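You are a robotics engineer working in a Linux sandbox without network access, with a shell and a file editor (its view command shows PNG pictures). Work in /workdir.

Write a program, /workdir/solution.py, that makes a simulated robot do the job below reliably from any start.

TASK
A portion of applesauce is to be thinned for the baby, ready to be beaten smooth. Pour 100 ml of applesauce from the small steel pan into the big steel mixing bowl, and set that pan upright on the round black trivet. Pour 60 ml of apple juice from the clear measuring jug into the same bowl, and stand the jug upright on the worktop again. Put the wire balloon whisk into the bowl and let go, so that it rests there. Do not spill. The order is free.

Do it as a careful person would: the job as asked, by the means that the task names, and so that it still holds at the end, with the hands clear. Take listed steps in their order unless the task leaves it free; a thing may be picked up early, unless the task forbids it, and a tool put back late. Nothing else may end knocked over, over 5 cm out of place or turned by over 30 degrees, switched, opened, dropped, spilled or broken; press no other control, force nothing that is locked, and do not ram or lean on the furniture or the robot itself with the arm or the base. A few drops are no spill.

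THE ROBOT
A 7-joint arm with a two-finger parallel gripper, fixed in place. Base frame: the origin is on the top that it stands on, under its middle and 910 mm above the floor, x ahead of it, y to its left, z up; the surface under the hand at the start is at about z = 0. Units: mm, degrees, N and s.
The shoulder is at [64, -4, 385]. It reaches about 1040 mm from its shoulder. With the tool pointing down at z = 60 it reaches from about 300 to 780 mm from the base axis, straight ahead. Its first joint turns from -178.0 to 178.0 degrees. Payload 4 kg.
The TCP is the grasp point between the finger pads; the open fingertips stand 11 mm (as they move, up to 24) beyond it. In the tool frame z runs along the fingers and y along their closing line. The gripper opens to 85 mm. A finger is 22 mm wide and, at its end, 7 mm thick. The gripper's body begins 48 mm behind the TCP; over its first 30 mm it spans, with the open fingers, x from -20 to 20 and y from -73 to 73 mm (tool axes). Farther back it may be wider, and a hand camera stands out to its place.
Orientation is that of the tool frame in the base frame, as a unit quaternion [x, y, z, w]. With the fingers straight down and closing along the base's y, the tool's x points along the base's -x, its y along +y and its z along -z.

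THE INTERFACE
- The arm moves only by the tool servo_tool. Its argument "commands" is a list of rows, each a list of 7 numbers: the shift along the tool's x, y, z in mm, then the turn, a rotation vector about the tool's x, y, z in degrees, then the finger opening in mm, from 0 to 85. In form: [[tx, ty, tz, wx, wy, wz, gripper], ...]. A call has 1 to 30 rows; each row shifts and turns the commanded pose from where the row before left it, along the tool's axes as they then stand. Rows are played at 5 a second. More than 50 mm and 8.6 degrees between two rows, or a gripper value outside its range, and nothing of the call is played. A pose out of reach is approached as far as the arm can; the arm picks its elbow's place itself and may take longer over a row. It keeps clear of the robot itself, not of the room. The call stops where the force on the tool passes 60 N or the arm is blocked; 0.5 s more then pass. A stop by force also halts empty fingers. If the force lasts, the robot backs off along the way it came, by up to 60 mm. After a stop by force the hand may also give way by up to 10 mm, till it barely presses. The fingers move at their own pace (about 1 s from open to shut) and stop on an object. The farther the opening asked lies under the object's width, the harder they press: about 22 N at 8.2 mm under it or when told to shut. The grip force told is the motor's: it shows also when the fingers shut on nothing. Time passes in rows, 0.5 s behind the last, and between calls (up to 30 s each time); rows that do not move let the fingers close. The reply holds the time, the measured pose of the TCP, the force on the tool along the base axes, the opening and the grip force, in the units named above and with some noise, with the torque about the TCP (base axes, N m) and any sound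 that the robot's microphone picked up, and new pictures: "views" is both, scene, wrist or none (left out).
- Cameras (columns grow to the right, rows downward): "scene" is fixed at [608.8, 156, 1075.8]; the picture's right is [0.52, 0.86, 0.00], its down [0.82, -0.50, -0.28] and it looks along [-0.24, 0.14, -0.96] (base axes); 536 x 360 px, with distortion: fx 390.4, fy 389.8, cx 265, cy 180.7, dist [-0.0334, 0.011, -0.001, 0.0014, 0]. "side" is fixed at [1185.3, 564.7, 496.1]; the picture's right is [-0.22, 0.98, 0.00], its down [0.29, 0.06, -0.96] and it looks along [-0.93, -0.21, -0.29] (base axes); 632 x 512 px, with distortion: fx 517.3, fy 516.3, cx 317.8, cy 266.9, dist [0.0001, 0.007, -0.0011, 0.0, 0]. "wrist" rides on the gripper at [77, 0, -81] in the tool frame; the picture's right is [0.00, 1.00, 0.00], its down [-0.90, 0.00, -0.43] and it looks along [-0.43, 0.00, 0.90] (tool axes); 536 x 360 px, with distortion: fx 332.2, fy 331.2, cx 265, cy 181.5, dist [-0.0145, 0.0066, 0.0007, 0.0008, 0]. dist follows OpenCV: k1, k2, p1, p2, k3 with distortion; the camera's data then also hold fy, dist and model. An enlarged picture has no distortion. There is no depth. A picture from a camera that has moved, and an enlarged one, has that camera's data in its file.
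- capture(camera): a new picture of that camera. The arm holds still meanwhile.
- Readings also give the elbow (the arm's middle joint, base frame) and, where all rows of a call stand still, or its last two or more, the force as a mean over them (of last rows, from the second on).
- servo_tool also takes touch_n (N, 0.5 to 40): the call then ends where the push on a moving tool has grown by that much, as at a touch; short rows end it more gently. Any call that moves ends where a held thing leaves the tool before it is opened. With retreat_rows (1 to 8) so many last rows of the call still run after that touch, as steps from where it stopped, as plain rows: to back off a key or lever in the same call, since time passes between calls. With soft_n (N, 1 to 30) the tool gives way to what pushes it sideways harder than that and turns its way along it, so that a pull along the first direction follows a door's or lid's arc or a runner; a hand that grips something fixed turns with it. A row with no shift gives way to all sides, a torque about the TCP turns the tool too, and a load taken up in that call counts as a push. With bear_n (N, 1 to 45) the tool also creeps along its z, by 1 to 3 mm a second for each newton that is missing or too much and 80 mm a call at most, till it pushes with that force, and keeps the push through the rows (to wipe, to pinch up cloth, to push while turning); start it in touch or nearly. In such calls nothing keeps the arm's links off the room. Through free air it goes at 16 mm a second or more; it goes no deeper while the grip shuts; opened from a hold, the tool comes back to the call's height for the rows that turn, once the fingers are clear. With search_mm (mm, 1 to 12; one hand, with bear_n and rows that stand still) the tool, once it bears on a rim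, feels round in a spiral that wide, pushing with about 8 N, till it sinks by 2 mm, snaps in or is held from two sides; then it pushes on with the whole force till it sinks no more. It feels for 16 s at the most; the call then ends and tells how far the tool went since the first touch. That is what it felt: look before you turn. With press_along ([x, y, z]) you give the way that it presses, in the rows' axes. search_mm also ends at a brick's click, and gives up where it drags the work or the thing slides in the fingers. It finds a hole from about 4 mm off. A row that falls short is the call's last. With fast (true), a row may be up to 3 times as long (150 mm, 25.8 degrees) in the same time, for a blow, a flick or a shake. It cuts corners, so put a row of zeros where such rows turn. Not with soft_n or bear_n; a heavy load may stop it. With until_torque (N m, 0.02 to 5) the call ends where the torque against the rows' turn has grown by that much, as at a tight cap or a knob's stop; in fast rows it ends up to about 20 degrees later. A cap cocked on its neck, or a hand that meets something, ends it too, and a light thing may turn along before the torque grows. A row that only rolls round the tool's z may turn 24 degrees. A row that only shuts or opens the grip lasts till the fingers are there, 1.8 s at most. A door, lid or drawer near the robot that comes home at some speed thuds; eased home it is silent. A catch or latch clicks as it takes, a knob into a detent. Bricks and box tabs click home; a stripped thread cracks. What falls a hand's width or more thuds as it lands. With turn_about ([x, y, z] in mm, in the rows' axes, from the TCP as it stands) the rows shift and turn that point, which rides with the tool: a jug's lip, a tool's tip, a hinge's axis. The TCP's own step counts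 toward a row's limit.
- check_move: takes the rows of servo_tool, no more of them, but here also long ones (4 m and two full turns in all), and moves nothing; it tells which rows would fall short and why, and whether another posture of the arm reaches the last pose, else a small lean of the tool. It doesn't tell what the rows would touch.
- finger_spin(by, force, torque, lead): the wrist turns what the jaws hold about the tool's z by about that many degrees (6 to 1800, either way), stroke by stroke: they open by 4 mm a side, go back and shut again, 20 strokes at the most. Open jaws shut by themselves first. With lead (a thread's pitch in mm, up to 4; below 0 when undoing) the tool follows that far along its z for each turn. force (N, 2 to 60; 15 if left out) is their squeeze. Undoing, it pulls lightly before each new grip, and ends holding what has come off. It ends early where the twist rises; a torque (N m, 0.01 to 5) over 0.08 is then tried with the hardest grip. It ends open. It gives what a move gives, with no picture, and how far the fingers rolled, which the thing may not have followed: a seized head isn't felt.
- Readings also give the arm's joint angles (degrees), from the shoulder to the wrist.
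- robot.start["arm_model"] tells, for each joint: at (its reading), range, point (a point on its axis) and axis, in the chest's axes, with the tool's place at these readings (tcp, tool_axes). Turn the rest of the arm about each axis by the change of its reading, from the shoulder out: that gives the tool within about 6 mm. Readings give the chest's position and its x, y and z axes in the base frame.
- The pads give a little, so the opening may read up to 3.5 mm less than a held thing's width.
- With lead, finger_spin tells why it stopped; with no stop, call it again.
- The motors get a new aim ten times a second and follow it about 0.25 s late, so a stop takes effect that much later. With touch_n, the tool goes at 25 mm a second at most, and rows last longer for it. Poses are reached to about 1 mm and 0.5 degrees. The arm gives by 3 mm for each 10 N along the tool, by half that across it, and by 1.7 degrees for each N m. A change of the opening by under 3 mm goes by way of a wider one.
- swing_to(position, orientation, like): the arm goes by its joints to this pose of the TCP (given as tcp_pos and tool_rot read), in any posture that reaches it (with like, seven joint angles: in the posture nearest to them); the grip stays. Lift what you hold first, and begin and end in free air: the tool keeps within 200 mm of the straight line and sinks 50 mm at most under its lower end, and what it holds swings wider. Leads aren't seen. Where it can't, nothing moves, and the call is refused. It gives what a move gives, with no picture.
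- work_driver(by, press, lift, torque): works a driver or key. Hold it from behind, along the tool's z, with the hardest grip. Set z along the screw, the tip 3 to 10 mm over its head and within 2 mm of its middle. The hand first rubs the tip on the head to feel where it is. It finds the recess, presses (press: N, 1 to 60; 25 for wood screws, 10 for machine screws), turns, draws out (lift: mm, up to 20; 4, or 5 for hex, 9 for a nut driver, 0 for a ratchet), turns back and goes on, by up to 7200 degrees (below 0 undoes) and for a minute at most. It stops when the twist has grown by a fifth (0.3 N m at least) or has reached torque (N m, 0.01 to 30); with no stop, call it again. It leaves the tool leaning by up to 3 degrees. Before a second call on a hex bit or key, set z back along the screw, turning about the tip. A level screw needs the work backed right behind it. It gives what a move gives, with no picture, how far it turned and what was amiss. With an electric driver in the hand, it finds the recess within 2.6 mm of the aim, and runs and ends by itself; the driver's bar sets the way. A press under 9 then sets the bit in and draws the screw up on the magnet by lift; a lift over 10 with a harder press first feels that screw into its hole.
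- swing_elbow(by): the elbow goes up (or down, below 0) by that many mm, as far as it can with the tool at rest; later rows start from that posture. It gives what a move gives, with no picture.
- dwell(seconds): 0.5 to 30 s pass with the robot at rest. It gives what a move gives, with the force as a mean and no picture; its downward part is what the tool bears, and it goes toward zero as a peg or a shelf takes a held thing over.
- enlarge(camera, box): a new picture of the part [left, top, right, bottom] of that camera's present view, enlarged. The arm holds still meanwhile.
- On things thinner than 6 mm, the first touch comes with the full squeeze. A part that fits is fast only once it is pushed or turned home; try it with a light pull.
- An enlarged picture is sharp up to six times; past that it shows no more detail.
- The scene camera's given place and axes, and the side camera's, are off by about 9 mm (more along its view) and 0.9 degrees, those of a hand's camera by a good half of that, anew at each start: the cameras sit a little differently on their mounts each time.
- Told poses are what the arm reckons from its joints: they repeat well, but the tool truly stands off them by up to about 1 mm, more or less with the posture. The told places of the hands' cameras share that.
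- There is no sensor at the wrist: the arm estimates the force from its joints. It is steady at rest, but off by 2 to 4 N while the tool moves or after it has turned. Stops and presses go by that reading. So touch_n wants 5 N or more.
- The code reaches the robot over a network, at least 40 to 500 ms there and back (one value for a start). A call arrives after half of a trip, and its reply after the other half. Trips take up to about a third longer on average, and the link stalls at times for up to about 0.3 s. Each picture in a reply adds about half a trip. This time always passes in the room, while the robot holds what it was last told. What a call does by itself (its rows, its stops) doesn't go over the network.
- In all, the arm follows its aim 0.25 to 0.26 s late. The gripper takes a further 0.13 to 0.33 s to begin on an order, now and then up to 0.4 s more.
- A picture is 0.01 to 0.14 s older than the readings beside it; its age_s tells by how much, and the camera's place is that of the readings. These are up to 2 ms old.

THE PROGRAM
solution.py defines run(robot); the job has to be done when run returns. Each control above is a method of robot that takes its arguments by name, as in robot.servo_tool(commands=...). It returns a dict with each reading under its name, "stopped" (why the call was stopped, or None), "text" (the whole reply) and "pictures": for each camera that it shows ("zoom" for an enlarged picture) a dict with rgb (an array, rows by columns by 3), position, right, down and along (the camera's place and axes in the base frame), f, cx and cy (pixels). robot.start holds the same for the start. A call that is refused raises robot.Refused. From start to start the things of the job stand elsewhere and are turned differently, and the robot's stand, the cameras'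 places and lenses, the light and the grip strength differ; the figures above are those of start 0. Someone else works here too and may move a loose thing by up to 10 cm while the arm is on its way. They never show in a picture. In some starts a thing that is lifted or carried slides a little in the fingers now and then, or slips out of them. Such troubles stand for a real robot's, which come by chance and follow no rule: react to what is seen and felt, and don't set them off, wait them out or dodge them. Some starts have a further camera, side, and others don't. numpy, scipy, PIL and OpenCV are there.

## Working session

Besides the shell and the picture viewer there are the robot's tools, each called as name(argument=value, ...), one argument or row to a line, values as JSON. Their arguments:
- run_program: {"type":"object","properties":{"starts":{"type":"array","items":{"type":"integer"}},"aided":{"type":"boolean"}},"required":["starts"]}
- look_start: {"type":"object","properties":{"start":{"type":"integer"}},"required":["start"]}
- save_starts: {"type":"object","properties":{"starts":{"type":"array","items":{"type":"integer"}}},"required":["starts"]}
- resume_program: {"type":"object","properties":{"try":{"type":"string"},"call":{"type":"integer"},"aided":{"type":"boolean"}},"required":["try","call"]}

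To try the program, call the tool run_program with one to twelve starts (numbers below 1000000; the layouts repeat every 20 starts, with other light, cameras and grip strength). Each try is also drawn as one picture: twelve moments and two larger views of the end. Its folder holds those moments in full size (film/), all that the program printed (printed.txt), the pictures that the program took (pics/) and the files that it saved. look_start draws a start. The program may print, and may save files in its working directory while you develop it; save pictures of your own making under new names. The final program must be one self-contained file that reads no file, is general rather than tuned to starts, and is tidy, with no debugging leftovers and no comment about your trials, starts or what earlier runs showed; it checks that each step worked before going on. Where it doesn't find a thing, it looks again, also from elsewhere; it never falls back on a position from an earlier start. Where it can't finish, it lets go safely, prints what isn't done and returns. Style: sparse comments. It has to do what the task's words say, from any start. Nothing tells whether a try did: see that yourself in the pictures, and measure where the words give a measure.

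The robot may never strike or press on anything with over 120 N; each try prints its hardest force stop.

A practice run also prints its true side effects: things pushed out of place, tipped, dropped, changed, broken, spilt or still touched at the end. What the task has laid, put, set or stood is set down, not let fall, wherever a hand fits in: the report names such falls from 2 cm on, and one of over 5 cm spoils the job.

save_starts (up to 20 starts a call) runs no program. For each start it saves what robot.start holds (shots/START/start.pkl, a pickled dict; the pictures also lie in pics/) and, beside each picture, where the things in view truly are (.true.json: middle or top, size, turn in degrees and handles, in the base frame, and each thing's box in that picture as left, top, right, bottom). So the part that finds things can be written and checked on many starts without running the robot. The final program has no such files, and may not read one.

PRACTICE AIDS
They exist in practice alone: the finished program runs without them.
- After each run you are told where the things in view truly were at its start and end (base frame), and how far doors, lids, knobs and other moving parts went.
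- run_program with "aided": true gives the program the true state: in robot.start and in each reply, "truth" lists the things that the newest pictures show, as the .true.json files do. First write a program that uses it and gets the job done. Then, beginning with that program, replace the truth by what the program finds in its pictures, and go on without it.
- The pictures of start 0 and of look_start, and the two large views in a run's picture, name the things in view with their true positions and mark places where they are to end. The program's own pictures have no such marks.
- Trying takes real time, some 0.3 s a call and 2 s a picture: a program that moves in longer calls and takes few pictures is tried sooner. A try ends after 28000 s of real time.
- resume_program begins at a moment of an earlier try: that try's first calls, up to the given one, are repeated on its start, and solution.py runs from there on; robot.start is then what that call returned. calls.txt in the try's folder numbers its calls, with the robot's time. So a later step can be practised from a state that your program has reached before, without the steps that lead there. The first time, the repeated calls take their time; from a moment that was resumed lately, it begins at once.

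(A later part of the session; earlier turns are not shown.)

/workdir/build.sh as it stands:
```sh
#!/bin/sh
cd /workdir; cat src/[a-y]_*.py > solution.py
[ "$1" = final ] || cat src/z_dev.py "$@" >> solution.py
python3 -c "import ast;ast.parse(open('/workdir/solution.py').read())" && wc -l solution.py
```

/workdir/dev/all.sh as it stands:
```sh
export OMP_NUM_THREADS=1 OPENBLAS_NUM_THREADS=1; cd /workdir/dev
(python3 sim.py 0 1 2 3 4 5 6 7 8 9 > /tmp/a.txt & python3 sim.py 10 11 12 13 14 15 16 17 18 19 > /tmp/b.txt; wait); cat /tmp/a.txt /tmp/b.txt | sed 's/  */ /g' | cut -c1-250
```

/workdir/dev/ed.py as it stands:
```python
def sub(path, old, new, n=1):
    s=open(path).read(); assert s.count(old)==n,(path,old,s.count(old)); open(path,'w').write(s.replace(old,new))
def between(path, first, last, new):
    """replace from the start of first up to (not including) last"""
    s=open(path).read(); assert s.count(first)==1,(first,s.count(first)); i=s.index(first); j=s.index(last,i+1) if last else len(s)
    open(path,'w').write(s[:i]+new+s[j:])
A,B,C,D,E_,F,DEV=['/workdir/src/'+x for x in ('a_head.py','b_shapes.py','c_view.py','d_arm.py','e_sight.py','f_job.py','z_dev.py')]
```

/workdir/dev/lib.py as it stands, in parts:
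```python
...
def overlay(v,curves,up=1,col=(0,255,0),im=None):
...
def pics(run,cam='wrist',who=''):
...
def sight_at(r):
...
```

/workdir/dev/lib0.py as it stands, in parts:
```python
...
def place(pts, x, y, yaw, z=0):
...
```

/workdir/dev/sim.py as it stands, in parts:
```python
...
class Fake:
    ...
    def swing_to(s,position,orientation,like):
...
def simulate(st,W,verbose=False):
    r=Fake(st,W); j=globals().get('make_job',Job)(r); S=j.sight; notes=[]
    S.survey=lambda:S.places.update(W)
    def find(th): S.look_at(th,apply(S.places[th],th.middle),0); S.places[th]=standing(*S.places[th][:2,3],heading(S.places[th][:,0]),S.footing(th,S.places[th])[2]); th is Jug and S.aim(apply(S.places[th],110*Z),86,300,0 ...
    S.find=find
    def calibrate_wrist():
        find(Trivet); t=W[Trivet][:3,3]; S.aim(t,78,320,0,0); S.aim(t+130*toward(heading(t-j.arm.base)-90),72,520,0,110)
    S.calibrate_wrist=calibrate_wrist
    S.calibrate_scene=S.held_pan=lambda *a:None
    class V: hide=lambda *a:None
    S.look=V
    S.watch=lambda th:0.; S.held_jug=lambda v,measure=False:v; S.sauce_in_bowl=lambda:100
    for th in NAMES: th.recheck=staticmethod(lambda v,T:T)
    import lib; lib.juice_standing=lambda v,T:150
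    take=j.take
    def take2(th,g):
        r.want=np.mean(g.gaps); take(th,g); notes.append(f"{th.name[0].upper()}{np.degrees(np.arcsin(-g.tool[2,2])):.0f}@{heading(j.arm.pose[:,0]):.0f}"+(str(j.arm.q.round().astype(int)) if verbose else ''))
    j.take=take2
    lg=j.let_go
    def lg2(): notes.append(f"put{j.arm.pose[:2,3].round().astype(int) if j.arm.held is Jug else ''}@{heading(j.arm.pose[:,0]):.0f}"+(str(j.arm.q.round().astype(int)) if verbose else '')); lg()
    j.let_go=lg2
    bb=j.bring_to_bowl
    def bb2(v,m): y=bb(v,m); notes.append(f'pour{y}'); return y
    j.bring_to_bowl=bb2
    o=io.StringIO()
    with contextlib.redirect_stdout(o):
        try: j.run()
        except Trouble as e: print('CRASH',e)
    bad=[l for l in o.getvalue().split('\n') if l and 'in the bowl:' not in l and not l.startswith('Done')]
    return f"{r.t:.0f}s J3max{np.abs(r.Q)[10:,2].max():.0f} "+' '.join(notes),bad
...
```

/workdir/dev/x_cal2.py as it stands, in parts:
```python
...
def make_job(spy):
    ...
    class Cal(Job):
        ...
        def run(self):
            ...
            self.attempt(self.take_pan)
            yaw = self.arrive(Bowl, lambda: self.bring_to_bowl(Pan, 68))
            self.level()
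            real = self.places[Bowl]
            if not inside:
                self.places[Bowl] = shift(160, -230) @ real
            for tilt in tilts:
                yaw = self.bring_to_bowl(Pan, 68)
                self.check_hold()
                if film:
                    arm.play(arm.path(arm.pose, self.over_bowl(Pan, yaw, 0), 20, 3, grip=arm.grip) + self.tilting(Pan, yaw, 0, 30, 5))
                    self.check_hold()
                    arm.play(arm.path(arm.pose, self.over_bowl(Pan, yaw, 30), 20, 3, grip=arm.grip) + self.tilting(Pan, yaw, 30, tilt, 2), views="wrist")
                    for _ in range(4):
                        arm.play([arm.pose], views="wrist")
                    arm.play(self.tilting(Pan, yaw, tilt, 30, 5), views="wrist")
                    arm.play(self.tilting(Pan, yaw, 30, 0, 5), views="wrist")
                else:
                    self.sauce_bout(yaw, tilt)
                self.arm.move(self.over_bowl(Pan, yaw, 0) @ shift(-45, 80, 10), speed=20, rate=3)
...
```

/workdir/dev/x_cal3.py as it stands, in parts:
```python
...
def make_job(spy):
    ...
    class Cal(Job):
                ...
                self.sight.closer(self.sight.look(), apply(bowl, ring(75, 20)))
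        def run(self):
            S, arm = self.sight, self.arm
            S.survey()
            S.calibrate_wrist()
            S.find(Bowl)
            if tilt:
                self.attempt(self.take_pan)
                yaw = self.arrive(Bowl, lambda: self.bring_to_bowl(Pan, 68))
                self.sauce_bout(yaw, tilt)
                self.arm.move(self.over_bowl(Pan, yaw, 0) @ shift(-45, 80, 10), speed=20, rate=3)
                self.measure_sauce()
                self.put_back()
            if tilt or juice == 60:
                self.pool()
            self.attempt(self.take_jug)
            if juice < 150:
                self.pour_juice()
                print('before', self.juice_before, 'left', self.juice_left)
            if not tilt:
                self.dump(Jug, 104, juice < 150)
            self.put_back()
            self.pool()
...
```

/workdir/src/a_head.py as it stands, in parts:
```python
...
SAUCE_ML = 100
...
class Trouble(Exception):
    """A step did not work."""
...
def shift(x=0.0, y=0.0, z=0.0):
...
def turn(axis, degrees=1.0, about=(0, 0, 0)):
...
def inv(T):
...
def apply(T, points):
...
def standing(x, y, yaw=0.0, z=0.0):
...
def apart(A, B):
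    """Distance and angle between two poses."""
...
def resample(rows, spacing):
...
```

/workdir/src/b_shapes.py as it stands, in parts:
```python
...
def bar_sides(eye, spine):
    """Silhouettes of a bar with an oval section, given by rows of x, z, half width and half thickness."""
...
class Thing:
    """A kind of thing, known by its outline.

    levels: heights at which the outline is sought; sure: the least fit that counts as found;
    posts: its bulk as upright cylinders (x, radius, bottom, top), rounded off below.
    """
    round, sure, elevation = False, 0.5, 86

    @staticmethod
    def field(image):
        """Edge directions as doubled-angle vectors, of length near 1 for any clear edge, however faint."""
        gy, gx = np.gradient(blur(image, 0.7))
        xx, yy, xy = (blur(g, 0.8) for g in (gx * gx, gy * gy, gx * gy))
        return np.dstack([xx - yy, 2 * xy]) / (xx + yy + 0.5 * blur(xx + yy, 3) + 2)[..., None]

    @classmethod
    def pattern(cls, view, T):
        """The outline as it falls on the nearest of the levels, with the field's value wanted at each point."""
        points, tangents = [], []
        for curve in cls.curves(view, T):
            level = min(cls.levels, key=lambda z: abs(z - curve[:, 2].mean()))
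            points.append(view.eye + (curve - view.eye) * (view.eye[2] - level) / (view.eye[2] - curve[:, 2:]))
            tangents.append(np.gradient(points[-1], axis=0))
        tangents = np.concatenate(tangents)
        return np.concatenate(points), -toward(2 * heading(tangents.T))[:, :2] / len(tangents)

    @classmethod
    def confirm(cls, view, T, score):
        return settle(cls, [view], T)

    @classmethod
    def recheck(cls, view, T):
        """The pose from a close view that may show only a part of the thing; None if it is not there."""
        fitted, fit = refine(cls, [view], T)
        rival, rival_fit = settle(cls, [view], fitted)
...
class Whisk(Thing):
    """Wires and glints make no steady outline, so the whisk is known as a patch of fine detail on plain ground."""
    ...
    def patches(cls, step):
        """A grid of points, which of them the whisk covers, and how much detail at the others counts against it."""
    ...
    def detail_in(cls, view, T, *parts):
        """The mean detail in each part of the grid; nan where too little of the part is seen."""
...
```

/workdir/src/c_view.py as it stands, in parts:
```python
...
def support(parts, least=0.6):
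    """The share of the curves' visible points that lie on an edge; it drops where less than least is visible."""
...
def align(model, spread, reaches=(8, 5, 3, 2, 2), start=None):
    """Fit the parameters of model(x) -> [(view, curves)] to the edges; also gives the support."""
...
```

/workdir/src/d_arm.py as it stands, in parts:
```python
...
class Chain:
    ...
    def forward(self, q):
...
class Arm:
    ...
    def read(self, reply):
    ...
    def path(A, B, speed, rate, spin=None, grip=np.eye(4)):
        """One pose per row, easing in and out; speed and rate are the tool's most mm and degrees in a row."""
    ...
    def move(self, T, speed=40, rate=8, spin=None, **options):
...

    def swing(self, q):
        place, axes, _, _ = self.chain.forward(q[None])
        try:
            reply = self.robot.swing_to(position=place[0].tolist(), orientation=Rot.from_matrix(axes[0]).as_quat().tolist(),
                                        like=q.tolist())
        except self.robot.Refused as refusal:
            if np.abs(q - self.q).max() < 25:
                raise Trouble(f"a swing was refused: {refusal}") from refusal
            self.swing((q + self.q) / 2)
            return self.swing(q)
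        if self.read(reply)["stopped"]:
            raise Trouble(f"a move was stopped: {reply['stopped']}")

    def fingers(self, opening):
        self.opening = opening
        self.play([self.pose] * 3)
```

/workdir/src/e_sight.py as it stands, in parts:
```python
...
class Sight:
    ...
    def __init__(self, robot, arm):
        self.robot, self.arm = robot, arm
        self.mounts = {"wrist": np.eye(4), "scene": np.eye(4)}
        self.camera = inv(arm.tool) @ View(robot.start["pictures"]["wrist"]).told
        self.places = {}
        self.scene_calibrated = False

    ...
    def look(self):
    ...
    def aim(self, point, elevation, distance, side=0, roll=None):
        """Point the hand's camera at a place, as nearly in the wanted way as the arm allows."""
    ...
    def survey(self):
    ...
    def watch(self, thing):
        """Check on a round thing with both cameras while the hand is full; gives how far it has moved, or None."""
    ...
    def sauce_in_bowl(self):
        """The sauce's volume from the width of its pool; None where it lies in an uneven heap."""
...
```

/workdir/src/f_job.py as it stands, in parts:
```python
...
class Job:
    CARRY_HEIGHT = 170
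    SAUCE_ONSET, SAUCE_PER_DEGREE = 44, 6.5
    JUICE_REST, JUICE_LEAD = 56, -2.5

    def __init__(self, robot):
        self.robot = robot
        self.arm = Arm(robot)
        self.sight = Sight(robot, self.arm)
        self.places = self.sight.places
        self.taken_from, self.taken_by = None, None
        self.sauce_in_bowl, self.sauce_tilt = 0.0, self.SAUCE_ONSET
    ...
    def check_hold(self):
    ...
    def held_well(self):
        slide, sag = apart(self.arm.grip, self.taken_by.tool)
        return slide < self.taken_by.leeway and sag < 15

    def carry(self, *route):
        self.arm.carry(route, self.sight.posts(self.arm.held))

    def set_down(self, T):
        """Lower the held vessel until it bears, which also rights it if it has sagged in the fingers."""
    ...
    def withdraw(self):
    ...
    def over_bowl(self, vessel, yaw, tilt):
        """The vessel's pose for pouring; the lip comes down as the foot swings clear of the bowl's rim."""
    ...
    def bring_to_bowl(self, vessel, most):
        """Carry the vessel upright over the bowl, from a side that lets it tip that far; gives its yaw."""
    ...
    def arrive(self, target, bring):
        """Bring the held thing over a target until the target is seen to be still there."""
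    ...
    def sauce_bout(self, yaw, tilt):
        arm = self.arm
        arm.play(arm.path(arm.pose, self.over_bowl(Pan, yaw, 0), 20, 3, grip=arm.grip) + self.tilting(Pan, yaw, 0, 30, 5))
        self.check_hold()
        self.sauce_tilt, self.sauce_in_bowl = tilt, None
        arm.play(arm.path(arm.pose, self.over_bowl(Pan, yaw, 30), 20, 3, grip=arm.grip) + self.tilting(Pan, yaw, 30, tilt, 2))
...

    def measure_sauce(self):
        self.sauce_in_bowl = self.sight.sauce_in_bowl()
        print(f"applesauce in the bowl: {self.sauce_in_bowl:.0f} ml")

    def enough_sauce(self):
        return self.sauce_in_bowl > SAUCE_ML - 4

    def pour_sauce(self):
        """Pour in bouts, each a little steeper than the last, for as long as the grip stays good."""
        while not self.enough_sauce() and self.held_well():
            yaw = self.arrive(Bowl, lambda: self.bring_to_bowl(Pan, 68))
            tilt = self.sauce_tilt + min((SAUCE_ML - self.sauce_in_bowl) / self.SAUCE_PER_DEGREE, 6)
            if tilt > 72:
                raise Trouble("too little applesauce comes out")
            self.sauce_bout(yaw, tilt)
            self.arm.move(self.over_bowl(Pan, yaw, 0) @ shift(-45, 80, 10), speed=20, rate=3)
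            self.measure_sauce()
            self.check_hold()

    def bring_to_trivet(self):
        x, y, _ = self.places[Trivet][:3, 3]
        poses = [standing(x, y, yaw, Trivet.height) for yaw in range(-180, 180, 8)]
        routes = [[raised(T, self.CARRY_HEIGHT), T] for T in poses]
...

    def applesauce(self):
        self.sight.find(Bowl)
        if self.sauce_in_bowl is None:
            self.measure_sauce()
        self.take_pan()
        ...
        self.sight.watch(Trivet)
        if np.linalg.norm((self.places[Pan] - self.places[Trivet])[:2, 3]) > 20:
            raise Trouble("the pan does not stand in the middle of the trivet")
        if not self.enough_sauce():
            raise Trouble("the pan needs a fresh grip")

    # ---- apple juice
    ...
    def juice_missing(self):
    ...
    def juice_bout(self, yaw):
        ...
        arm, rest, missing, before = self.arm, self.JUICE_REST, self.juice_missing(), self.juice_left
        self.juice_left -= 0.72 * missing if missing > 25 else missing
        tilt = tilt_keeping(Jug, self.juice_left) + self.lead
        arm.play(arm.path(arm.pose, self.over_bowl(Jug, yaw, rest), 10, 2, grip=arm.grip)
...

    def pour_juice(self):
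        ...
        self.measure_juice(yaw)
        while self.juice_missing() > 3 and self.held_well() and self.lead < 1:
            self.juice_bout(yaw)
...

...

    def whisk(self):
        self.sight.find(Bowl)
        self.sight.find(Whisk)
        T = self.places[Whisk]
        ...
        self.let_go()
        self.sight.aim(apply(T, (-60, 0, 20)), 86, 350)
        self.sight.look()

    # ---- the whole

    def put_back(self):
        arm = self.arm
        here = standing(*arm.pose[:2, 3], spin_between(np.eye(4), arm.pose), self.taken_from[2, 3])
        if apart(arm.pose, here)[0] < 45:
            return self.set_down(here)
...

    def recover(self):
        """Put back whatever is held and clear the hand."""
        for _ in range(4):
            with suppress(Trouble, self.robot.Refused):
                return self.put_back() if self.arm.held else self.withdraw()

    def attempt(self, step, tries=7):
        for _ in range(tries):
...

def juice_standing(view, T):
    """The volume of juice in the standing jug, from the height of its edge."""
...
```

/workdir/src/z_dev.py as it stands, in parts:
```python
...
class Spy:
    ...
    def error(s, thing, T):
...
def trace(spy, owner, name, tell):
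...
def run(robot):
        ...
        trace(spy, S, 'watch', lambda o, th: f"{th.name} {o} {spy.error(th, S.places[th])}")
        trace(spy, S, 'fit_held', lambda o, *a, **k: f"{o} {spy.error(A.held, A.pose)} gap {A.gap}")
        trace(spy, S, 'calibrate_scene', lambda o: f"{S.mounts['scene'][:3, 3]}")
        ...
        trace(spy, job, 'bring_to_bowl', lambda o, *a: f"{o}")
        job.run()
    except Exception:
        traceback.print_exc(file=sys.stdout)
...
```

```bash
cd /workdir/dev; cat > t31.py <<'E'
from lib import *
import os
spine=resample([(-134,20-0.07*134*0,10.3,10.3),(-28,20,10.6,10.6)],3)
def in_bowl(B,yaw): return standing(*B[:2,3],yaw)@shift(-54,0,95)@turn(Y,39)@shift(z=-20)
def score(r):
    S=sight_at(r); v=S.look(); B=S.places[Bowl]
    def curves(T): return [apply(T,c) for c in bar_sides(apply(inv(T),v.eye),spine)]
    yaws=np.arange(0,360,1.)
    def f(yaw):
        return support([(v,curves(in_bowl(B,yaw)))])
    t=time.time()
    s=np.array([f(y) for y in yaws])
    s2=s*(s==ndimage.maximum_filter1d(s,9,mode='wrap'))
    out=[]
    for k in np.argsort(-s2)[:4]:
        T=in_bowl(B,yaws[k])
        x,fit=align(lambda x:[(v,curves(T@standing(0,*x)))],[6,5,6])
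        out.append((round(fit,2),yaws[k],round(s[k],2),x.round(0)))
    return sorted(out,key=lambda o:-o[0])[:2],round(time.time()-t,1)
if __name__=='__main__':
  for d in sorted(glob.glob('/workdir/runs/01[67]*')):
    run=os.path.basename(d)
    for w,r in pics(run,who='whisk>look'):
        t=[t for t in r['truth'] if t['name']=='whisk'][0]
        print(run,'POS',t['yaw'],score(r))
    for w,r in pics(run,who='whisk>find')[:1]:
        print(run,'   neg',score(r))
E
python3 t31.py
```

```text
017_start102 POS -122.0 ([(np.float64(0.64), np.float64(240.0), np.float64(0.49), array([  3.,  -0., -77.])), (np.float64(0.43), np.float64(14.0), np.float64(0.42), array([6., 2., 8.]))], 1.0)
017_start102    neg ([(np.float64(0.33), np.float64(26.0), np.float64(0.3), array([-3., -2., -2.])), (np.float64(0.2), np.float64(327.0), np.float64(0.18), array([  0.,  -0., -18.]))], 1.0)
017_start103 POS -108.0 ([(np.float64(0.57), np.float64(254.0), np.float64(0.55), array([ -2.,  -1., -84.])), (np.float64(0.49), np.float64(246.0), np.float64(0.41), array([3., 3., 1.]))], 0.9)
017_start103    neg ([(np.float64(0.3), np.float64(26.0), np.float64(0.25), array([-6., -2., -1.])), (np.float64(0.3), np.float64(248.0), np.float64(0.2), array([-10.,  -4.,   1.]))], 0.8)
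017_start105 POS -107.0 ([(np.float64(0.58), np.float64(254.0), np.float64(0.51), array([  2.,   0., -85.])), (np.float64(0.45), np.float64(246.0), np.float64(0.35), array([5., 4., 0.]))], 0.8)
017_start105    neg ([(np.float64(0.2), np.float64(232.0), np.float64(0.13), array([-31., -14.,  -0.])), (np.float64(0.18), np.float64(291.0), np.float64(0.15), array([-6., -4., -0.]))], 0.7)
017_start108 POS -121.0 ([(np.float64(0.6), np.float64(242.0), np.float64(0.5), array([  1.,  -2., -82.])), (np.float64(0.49), np.float64(232.0), np.float64(0.37), array([ 5.,  4., -1.]))], 0.7)
017_start108    neg ([(np.float64(0.29), np.float64(26.0), np.float64(0.25), array([-1., -0.,  1.])), (np.float64(0.19), np.float64(273.0), np.float64(0.17), array([5., 3., 0.]))], 0.8)
017_start109 POS -122.0 ([(np.float64(0.69), np.float64(242.0), np.float64(0.47), array([  1.,  -3., -81.])), (np.float64(0.54), np.float64(18.0), np.float64(0.56), array([ 7.,  2., 26.]))], 0.7)
017_start109    neg ([(np.float64(0.33), np.float64(26.0), np.float64(0.32), array([-2., -1.,  1.])), (np.float64(0.23), np.float64(226.0), np.float64(0.21), array([-1.,  0.,  0.]))], 0.8)
017_start110 POS -121.0 ([(np.float64(0.57), np.float64(240.0), np.float64(0.56), array([ -1.,   0., -82.])), (np.float64(0.51), np.float64(19.0), np.float64(0.45), array([7., 3., 1.]))], 0.8)
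017_start110    neg ([(np.float64(0.32), np.float64(26.0), np.float64(0.3), array([-0., -1.,  1.])), (np.float64(0.21), np.float64(246.0), np.float64(0.22), array([-6., -3.,  2.]))], 0.7)
017_start112 POS -105.0 ([(np.float64(0.54), np.float64(255.0), np.float64(0.62), array([ -2.,  -0., -84.])), (np.float64(0.4), np.float64(247.0), np.float64(0.38), array([-1.,  1., 50.]))], 0.7)
017_start112    neg ([(np.float64(0.46), np.float64(281.0), np.float64(0.19), array([  10.,    3., -101.])), (np.float64(0.34), np.float64(27.0), np.float64(0.28), array([-4., -2., -0.]))], 0.6)
017_start114 POS -121.0 ([(np.float64(0.62), np.float64(240.0), np.float64(0.58), array([ -1.,   0., -78.])), (np.float64(0.51), np.float64(234.0), np.float64(0.49), array([  6.,   2., -31.]))], 0.8)
017_start114    neg ([(np.float64(0.31), np.float64(280.0), np.float64(0.29), array([ 9.,  5., -2.])), (np.float64(0.28), np.float64(27.0), np.float64(0.23), array([-4., -3.,  0.]))], 0.8)
017_start115    neg ([(np.float64(0.27), np.float64(26.0), np.float64(0.28), array([-3., -1.,  2.])), (np.float64(0.21), np.float64(239.0), np.float64(0.18), array([-15.,  -7.,  61.]))], 0.8)
017_start117 POS -107.0 ([(np.float64(0.57), np.float64(254.0), np.float64(0.61), array([ -1.,  -0., -85.])), (np.float64(0.48), np.float64(246.0), np.float64(0.39), array([4., 4., 0.]))], 0.8)
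017_start117    neg ([(np.float64(0.3), np.float64(26.0), np.float64(0.27), array([-3., -1.,  2.])), (np.float64(0.25), np.float64(288.0), np.float64(0.2), array([ 0.,  3., 54.]))], 0.8)
017_start118 POS -121.0 ([(np.float64(0.58), np.float64(240.0), np.float64(0.52), array([ -1.,  -1., -80.])), (np.float64(0.49), np.float64(232.0), np.float64(0.39), array([ 6.,  4., -0.]))], 0.8)
017_start118    neg ([(np.float64(0.37), np.float64(283.0), np.float64(0.25), array([  4.,   0., -57.])), (np.float64(0.32), np.float64(26.0), np.float64(0.33), array([ 0., -0., -1.]))], 0.8)
017_start119 POS -125.0 ([(np.float64(0.54), np.float64(242.0), np.float64(0.51), array([ 1., -0.,  9.])), (np.float64(0.48), np.float64(231.0), np.float64(0.4), array([ 6.,  4., -0.]))], 0.9)
017_start119    neg ([(np.float64(0.34), np.float64(26.0), np.float64(0.34), array([-2., -0., -0.])), (np.float64(0.29), np.float64(251.0), np.float64(0.2), array([ -9.,  -6., -28.]))], 1.0)
```

```bash
cd /workdir/dev; cat > t32.py <<'E'
from t31 import *
ims=[]
for run in ('017_start102','017_start112','017_start119'):
    for who in ('whisk>look','whisk>find'):
        w,r=pics(run,who=who)[0]; S=sight_at(r); v=S.look()
        cs=[]
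        if 'look' in who:
            t=[t for t in r['truth'] if t['name']=='whisk'][0]; T=in_bowl(S.places[Bowl],t['yaw'])
            cs=[apply(T,c[::3]) for c in bar_sides(apply(inv(T),v.eye),spine)]
        ims.append(overlay(v,cs,1.6))
cv2.imwrite('/tmp/m.png',np.vstack([np.hstack(ims[k:k+2]) for k in (0,2,4)]))
E
python3 t32.py
```

```text
(no output)
```

View /tmp/m.png

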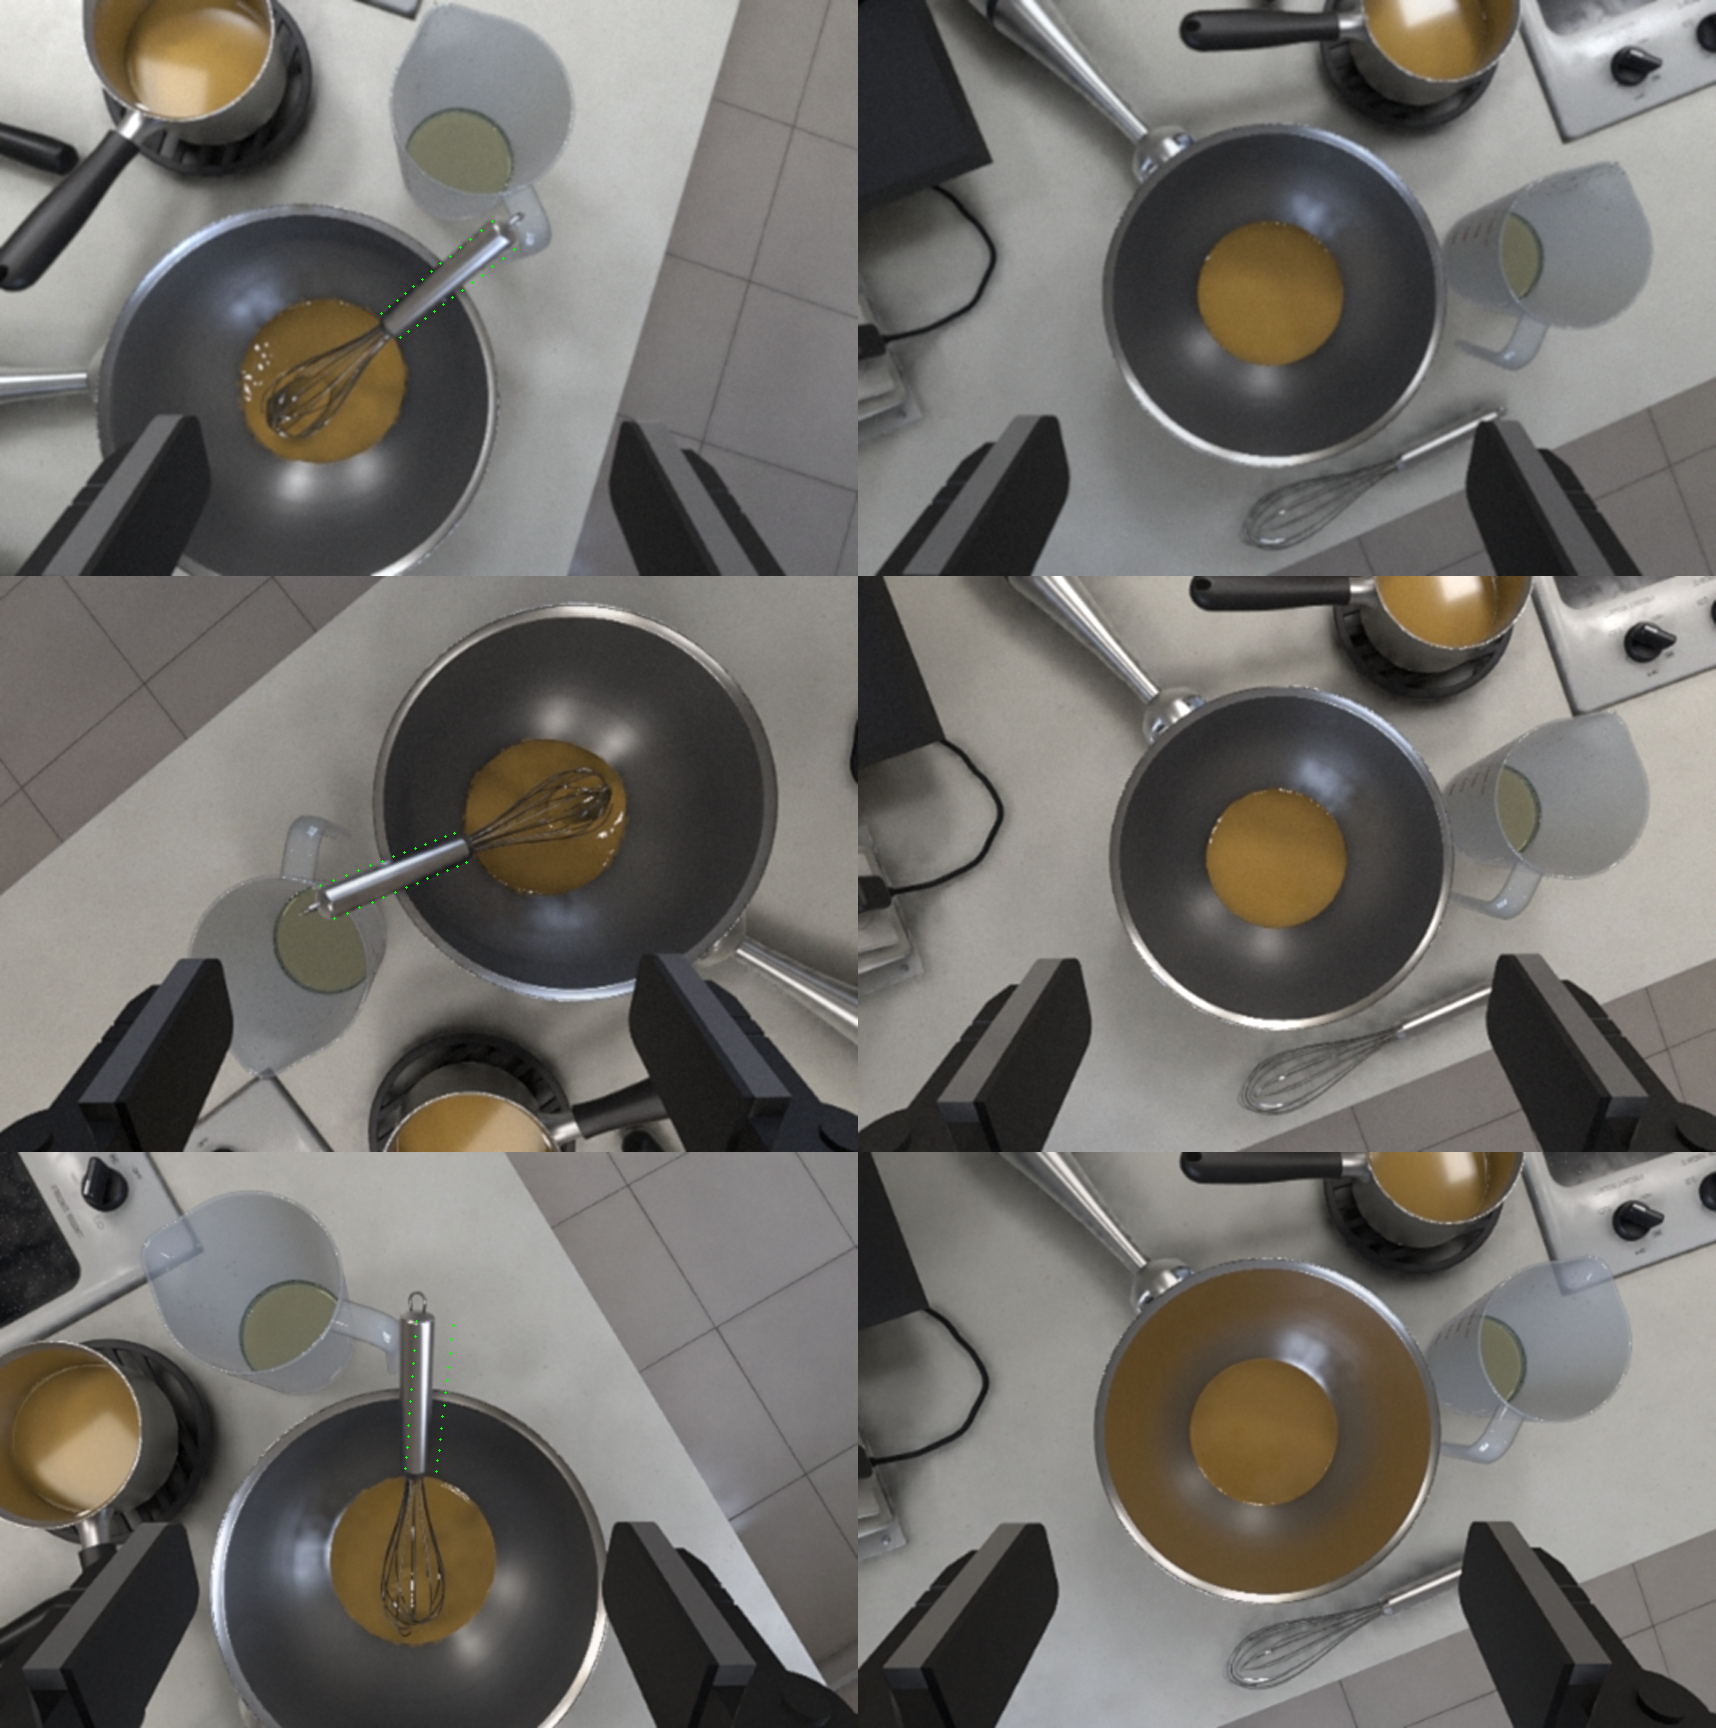

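```bash
cd /workdir/dev; cat > t33.py <<'E'
from t31 import *
def score(r):
    S=sight_at(r); v=S.look(); B=S.places[Bowl]
    pts,body,around=Whisk.patches(2); x=pts[...,0]
    t=time.time()
    D=np.array([Whisk.detail_in(v,in_bowl(B,y),body,around,body&(x>0),around*(x>0)) for y in range(0,360,3)])
    c=np.nan_to_num(D[:,0]-D[:,1]); k=c.argmax()
    return k*3,c[k].round(2),D[k],round(time.time()-t,1)
for d in sorted(glob.glob('/workdir/runs/0[01]*')):
    run=os.path.basename(d)
    try: L=log(run)
    except Exception: continue
    P=[r for w,r in L[1:] if 'whisk>look' in w and 'wrist' in r.get('pictures',{})]
    N=[r for w,r in L[1:] if 'whisk>find' in w and 'wrist' in r.get('pictures',{})][:1]
    try: print(run,[score(r) for r in P],'neg',[score(r)[:2] for r in N])
    except Exception as e: print(run,repr(e))
E
python3 t33.py | sed 's/np.float64//g; s/np.int64//g; s/array//g' | grep -v '\[\] neg \[\]'
```

```text
010_start0 [] neg [((201), (-0.02))]
010_start4 [] neg [((48), (-0.02))]
010_start7 [] neg [((183), (-0.03))]
011_start0 [] neg [((243), (-0.01))]
011_start4 [] neg [((267), (-0.03))]
011_start7 [] neg [((78), (-0.02))]
017_start102 [((237), (0.34), ([0.61, 0.27, 0.59, 0.27]), 0.2)] neg [((78), (-0.02))]
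017_start103 [((255), (0.34), ([0.59, 0.25, 0.55, 0.25]), 0.3)] neg [((243), (-0.03))]
017_start105 [((255), (0.36), ([0.6 , 0.24, 0.57, 0.23]), 0.2)] neg [((102), (-0.04))]
017_start108 [((240), (0.31), ([0.58, 0.27, 0.54, 0.27]), 0.2)] neg [((81), (-0.01))]
017_start109 [((240), (0.34), ([0.62, 0.28, 0.6 , 0.26]), 0.2)] neg [((231), (-0.03))]
017_start110 [((240), (0.38), ([0.64, 0.25, 0.62, 0.3 ]), 0.2)] neg [((240), (-0.02))]
017_start112 [((255), (0.35), ([0.61, 0.27, 0.58, 0.28]), 0.3)] neg [((273), (-0.02))]
017_start114 [((240), (0.37), ([0.62, 0.25, 0.59, 0.28]), 0.2)] neg [((108), (-0.01))]
017_start115 [] neg [((75), (-0.05))]
017_start117 [((255), (0.34), ([0.59, 0.25, 0.56, 0.24]), 0.2)] neg [((81), (-0.02))]
017_start118 [((240), (0.42), ([0.63, 0.21, 0.61, 0.22]), 0.2)] neg [((240), (-0.01))]
017_start119 [((240), (0.4), ([0.64, 0.24, 0.63, 0.27]), 0.2)] neg [((243), (-0.02))]
```

```bash
cd /workdir/dev; cat > e40.py <<'E'
from ed import *
between(B,'''    @classmethod
    def recheck(cls, view, T):
        _, body''','''    @staticmethod
    def looks_right(view, T):
        through''','''    @classmethod
    def contrast(cls, view, T):
        return np.nan_to_num(np.subtract(*cls.detail_in(view, T, *cls.patches(2)[1:])))

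    @classmethod
    def recheck(cls, view, T):
        shifts = np.array(list(product(range(-40, 41, 8), range(-14, 15, 2))))
        contrast = np.array([cls.contrast(view, T @ shift(*xy)) for xy in shifts])
        near = contrast * (np.abs(shifts) <= (8, 6)).all(1)
        return T @ shift(0, shifts[near.argmax(), 1] / 2) if near.max() > max(0.23, 0.85 * contrast.max()) else None

''')
between(D,'''    def swing(self, q):''','''    def fingers''','''    def swing(self, q):
        """Go by the joints; a refused swing is split up, and its last short piece is a straight move."""
        (place,), (axes,), _, _ = self.chain.forward(q[None])
        try:
            reply = self.robot.swing_to(position=place.tolist(), orientation=Rot.from_matrix(axes).as_quat().tolist(), like=q.tolist())
        except self.robot.Refused:
            if np.abs(q - self.q).max() < 25:
                return self.move(shift(*place) @ turn(Rot.from_matrix(axes).as_rotvec(degrees=True)))
            self.swing((q + self.q) / 2)
            return self.swing(q)
        if self.read(reply)["stopped"]:
            raise Trouble(f"a move was stopped: {reply['stopped']}")

''')
sub(F,'''    SAUCE_ONSET, SAUCE_PER_DEGREE = 44, 6.5
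    JUICE_REST, JUICE_LEAD = 56, -2.5''','''    SAUCE_ONSET, SAUCE_PER_DEGREE, SAUCE_PER_BOUT = 38.1, 7.2, 4
    JUICE_REST, JUICE_LEAD = 52, -2.5''')
sub(F,'''self.sauce_tilt, self.sauce_in_bowl = tilt, None''','''self.sauce_tilt, self.sauce_in_bowl = tilt, SAUCE_ML''')
between(F,'''    def measure_sauce(self):''','''    def bring_to_trivet''','''    def measure_sauce(self):
        """A heap cannot be measured; the amount reckoned from the tilt then stands."""
        seen = self.sight.sauce_in_bowl()
        if seen is not None:
            self.sauce_in_bowl = seen
        print(f"applesauce in the bowl: {self.sauce_in_bowl:.0f} ml ({'reckoned' if seen is None else 'measured'})")

    def pour_sauce(self):
        """Pour in bouts, each as much steeper than the last as the missing amount needs."""
        while self.sauce_in_bowl < SAUCE_ML - 6:
            yaw = self.arrive(Bowl, lambda: self.bring_to_bowl(Pan, 68))
            self.demand_good_grip()
            tilt = self.sauce_tilt + (SAUCE_ML - self.sauce_in_bowl - self.SAUCE_PER_BOUT) / self.SAUCE_PER_DEGREE
            if tilt > 68:
                raise Trouble("too little applesauce comes out")
            self.sauce_bout(yaw, tilt)
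            self.arm.move(self.over_bowl(Pan, yaw, 0) @ shift(-45, 80, 10), speed=20, rate=3)
            self.sight.watch(Bowl)
            self.measure_sauce()
            self.check_hold()

''')
sub(F,'''        self.check_hold()
        if not self.held_well():
            raise Trouble(f"the {self.arm.held.name} slid in the fingers")
''','''        self.check_hold()
        self.demand_good_grip()
''')
sub(F,'''        return slide < self.taken_by.leeway and sag < 15
''','''        return slide < self.taken_by.leeway and sag < 15

    def demand_good_grip(self):
        if not self.held_well():
            raise Trouble(f"the {self.arm.held.name} slid in the fingers")
''')
sub(F,'''        if self.sauce_in_bowl is None:
''','''        if self.sauce_in_bowl:
''')
sub(F,'''[:2, 3]) > 20:
            raise Trouble("the pan does not stand in the middle of the trivet")
        if not self.enough_sauce():
            raise Trouble("the pan needs a fresh grip")
''','''[:2, 3]) > 30:
            raise Trouble("the pan does not stand in the middle of the trivet")
''')
sub(F,"if missing > 25 else missing\n","if missing > 25 else missing - 1\n")
sub(F,"self.juice_missing() > 3 and","self.juice_missing() > 4 and")
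sub(F,'''    def whisk(self):
        self.sight.find(Bowl)
''','''    def whisk_rests(self):
        view = self.sight.find(Bowl)
        return any(Whisk.contrast(view, self.in_bowl(yaw) @ shift(y=aside)) > 0.12
                   for aside in (0, -12, 12, -24, 24) for yaw in range(0, 360, 3))

    def whisk(self):
        if self.whisk_rests():
            return
''')
sub(F,'''        self.sight.aim(apply(T, (-60, 0, 20)), 86, 350)
        self.sight.look()
''','''        if not self.whisk_rests():
            raise Trouble("the whisk is not seen in the bowl")
''')
sub(F,'''    def put_back(self):''','''    def put_back(self, anywhere):''')
sub(F,'''        if apart(arm.pose, here)[0] < 45:''','''        if anywhere or apart(arm.pose, here)[0] < 45:''')
between(F,'''    def recover(self):''','''    def attempt''','''    def recover(self):
        """Put back whatever is held, or failing that lower it where it is, and clear the hand."""
        for failures in range(5):
            with suppress(Trouble, self.robot.Refused):
                return self.put_back(anywhere=failures > 2) if self.arm.held else self.withdraw()

''')
between(F,'''    def run(self):''','''def juice_standing''','''    def run(self):
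        self.sight.survey()
        ready = self.attempt(self.sight.calibrate_wrist)
        for step, words in ((self.applesauce, "pouring the applesauce and setting its pan on the trivet"),
                            (self.apple_juice, "pouring the apple juice and standing the jug on the worktop"),
                            (self.whisk, "resting the whisk in the bowl")):
            if not (ready and self.attempt(step)):
                print(f"Not done: {words}")


''')
sub(DEV,'''f"{o} {spy.error(A.held''','''f"{o[1]} {spy.error(A.held''')
sub(DEV,'''        job.run()
''','''        trace(spy, job, 'whisk_rests', lambda o: f"{o}")
        trace(spy, job, 'measure_juice', lambda o, y: f"before {job.juice_before:.1f} left {job.juice_left:.1f} lead {job.lead:.2f}")
        job.run()
''')
sub('/workdir/dev/sim.py',"    take=j.take\n","    j.whisk_rests=lambda:(find(Bowl),S.places[Whisk][2,3]>50)[1]\n    take=j.take\n")
E
python3 e40.py && sh all.sh
```

```text
0 304s J3max82 P90@-167 put@-107 P48@-107 pour-30 put@-100 J70@52 put[329 631]@-73 J72@-73 pour-40 put[329 616]@-48 W90@-90 put@-135 [] 6
1 269s J3max83 P90@25 put@-80 P48@-80 pour-30 put@-100 J72@-103 pour-40 put[368 615]@-60 W90@-80 put@-120 [] 5
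2 272s J3max82 P48@-103 pour-30 put@-100 J70@-22 put[363 617]@-76 J72@-76 pour-40 put[363 603]@-48 W90@-90 put@-135 [] 5
3 273s J3max83 P48@-49 pour-20 put@-100 J70@4 put[332 625]@-74 J72@-74 pour-40 put[332 610]@-48 W90@-90 put@-135 [] 6
4 235s J3max82 P48@-94 pour-30 put@-100 J72@-91 pour-40 put[364 618]@-60 W90@-90 put@-135 [] 4
5 275s J3max81 P48@-35 pour-20 put@-100 J70@61 put[390 611]@-158 J72@-158 pour120 put[390 596]@168 W90@-90 put@-135 [] 6
6 273s J3max82 P48@-86 pour-30 put@-100 J70@155 put[369 616]@-137 J72@-137 pour-30 put[369 601]@-48 W90@-90 put@-135 [] 6
7 317s J3max82 P90@172 put@-68 P48@-68 pour-30 put@-100 J70@3 put[325 627]@-73 J72@-73 pour-40 put[325 612]@-48 W90@-90 put@-135 [] 7
8 315s J3max67 P90@155 put@-70 P48@-70 pour-30 put@-100 J55@-2 put[369 668]@-75 J72@-75 pour-30 put[369 653]@-48 W90@-90 put@-120 [] 6
9 308s J3max82 P90@79 put@-71 P48@-71 pour-30 put@-100 J70@-62 put[360 619]@-76 J72@-76 pour-40 put[360 604]@-48 W90@-90 put@-135 [] 5
10 273s J3max83 P48@-10 pour-40 put@-100 J70@46 put[325 629]@-73 J72@-73 pour-40 put[325 614]@-48 W78@-78 put@-120 [] 5
11 236s J3max82 P48@-60 pour-30 put@-100 J72@-130 pour-30 put[373 618]@-60 W90@-86 put@-135 [] 4
12 274s J3max68 P48@-39 pour-30 put@-100 J70@36 put[338 676]@-72 J72@-72 pour-30 put[323 661]@-48 W90@-90 put@-120 [] 5
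13 263s J3max74 P90@-136 put@-106 P48@-106 pour-30 put@-116 J72@-89 pour-40 put[394 599]@-60 W90@-90 put@-135 [] 4
14 275s J3max82 P48@-67 pour-30 put@-100 J70@76 put[348 622]@-155 J72@-155 pour120 put[348 607]@168 W90@-90 put@-135 [] 6
15 275s J3max81 P48@-101 pour-30 put@-100 J70@156 put[348 622]@-135 J72@-135 pour-30 put[363 607]@-60 W78@-90 put@-0 [] 5
16 280s J3max70 P90@-180 put@-60 P48@-60 pour-30 put@-100 J72@-111 pour-30 put[378 665]@-48 W90@-90 put@-120 [] 5
17 274s J3max81 P48@-95 pour-30 put@-100 J70@56 put[361 620]@-76 J72@-76 pour-40 put[361 605]@-48 W90@-90 put@-135 [] 6
18 273s J3max82 P48@-70 pour-30 put@-100 J70@-24 put[333 625]@-114 J72@-114 pour-30 put[333 610]@-48 W90@-90 put@-135 [] 5
19 273s J3max68 P48@-65 pour-30 put@-100 J70@164 put[328 674]@-132 J72@-132 pour-30 put[313 659]@-36 W90@-90 put@-120 [] 5
```

```bash
cd /workdir; sed -i 's/shift(y=aside)) > 0.12/shift(y=aside)) > 0.15/' src/f_job.py; ./build.sh
```

```text
1563 solution.py
```

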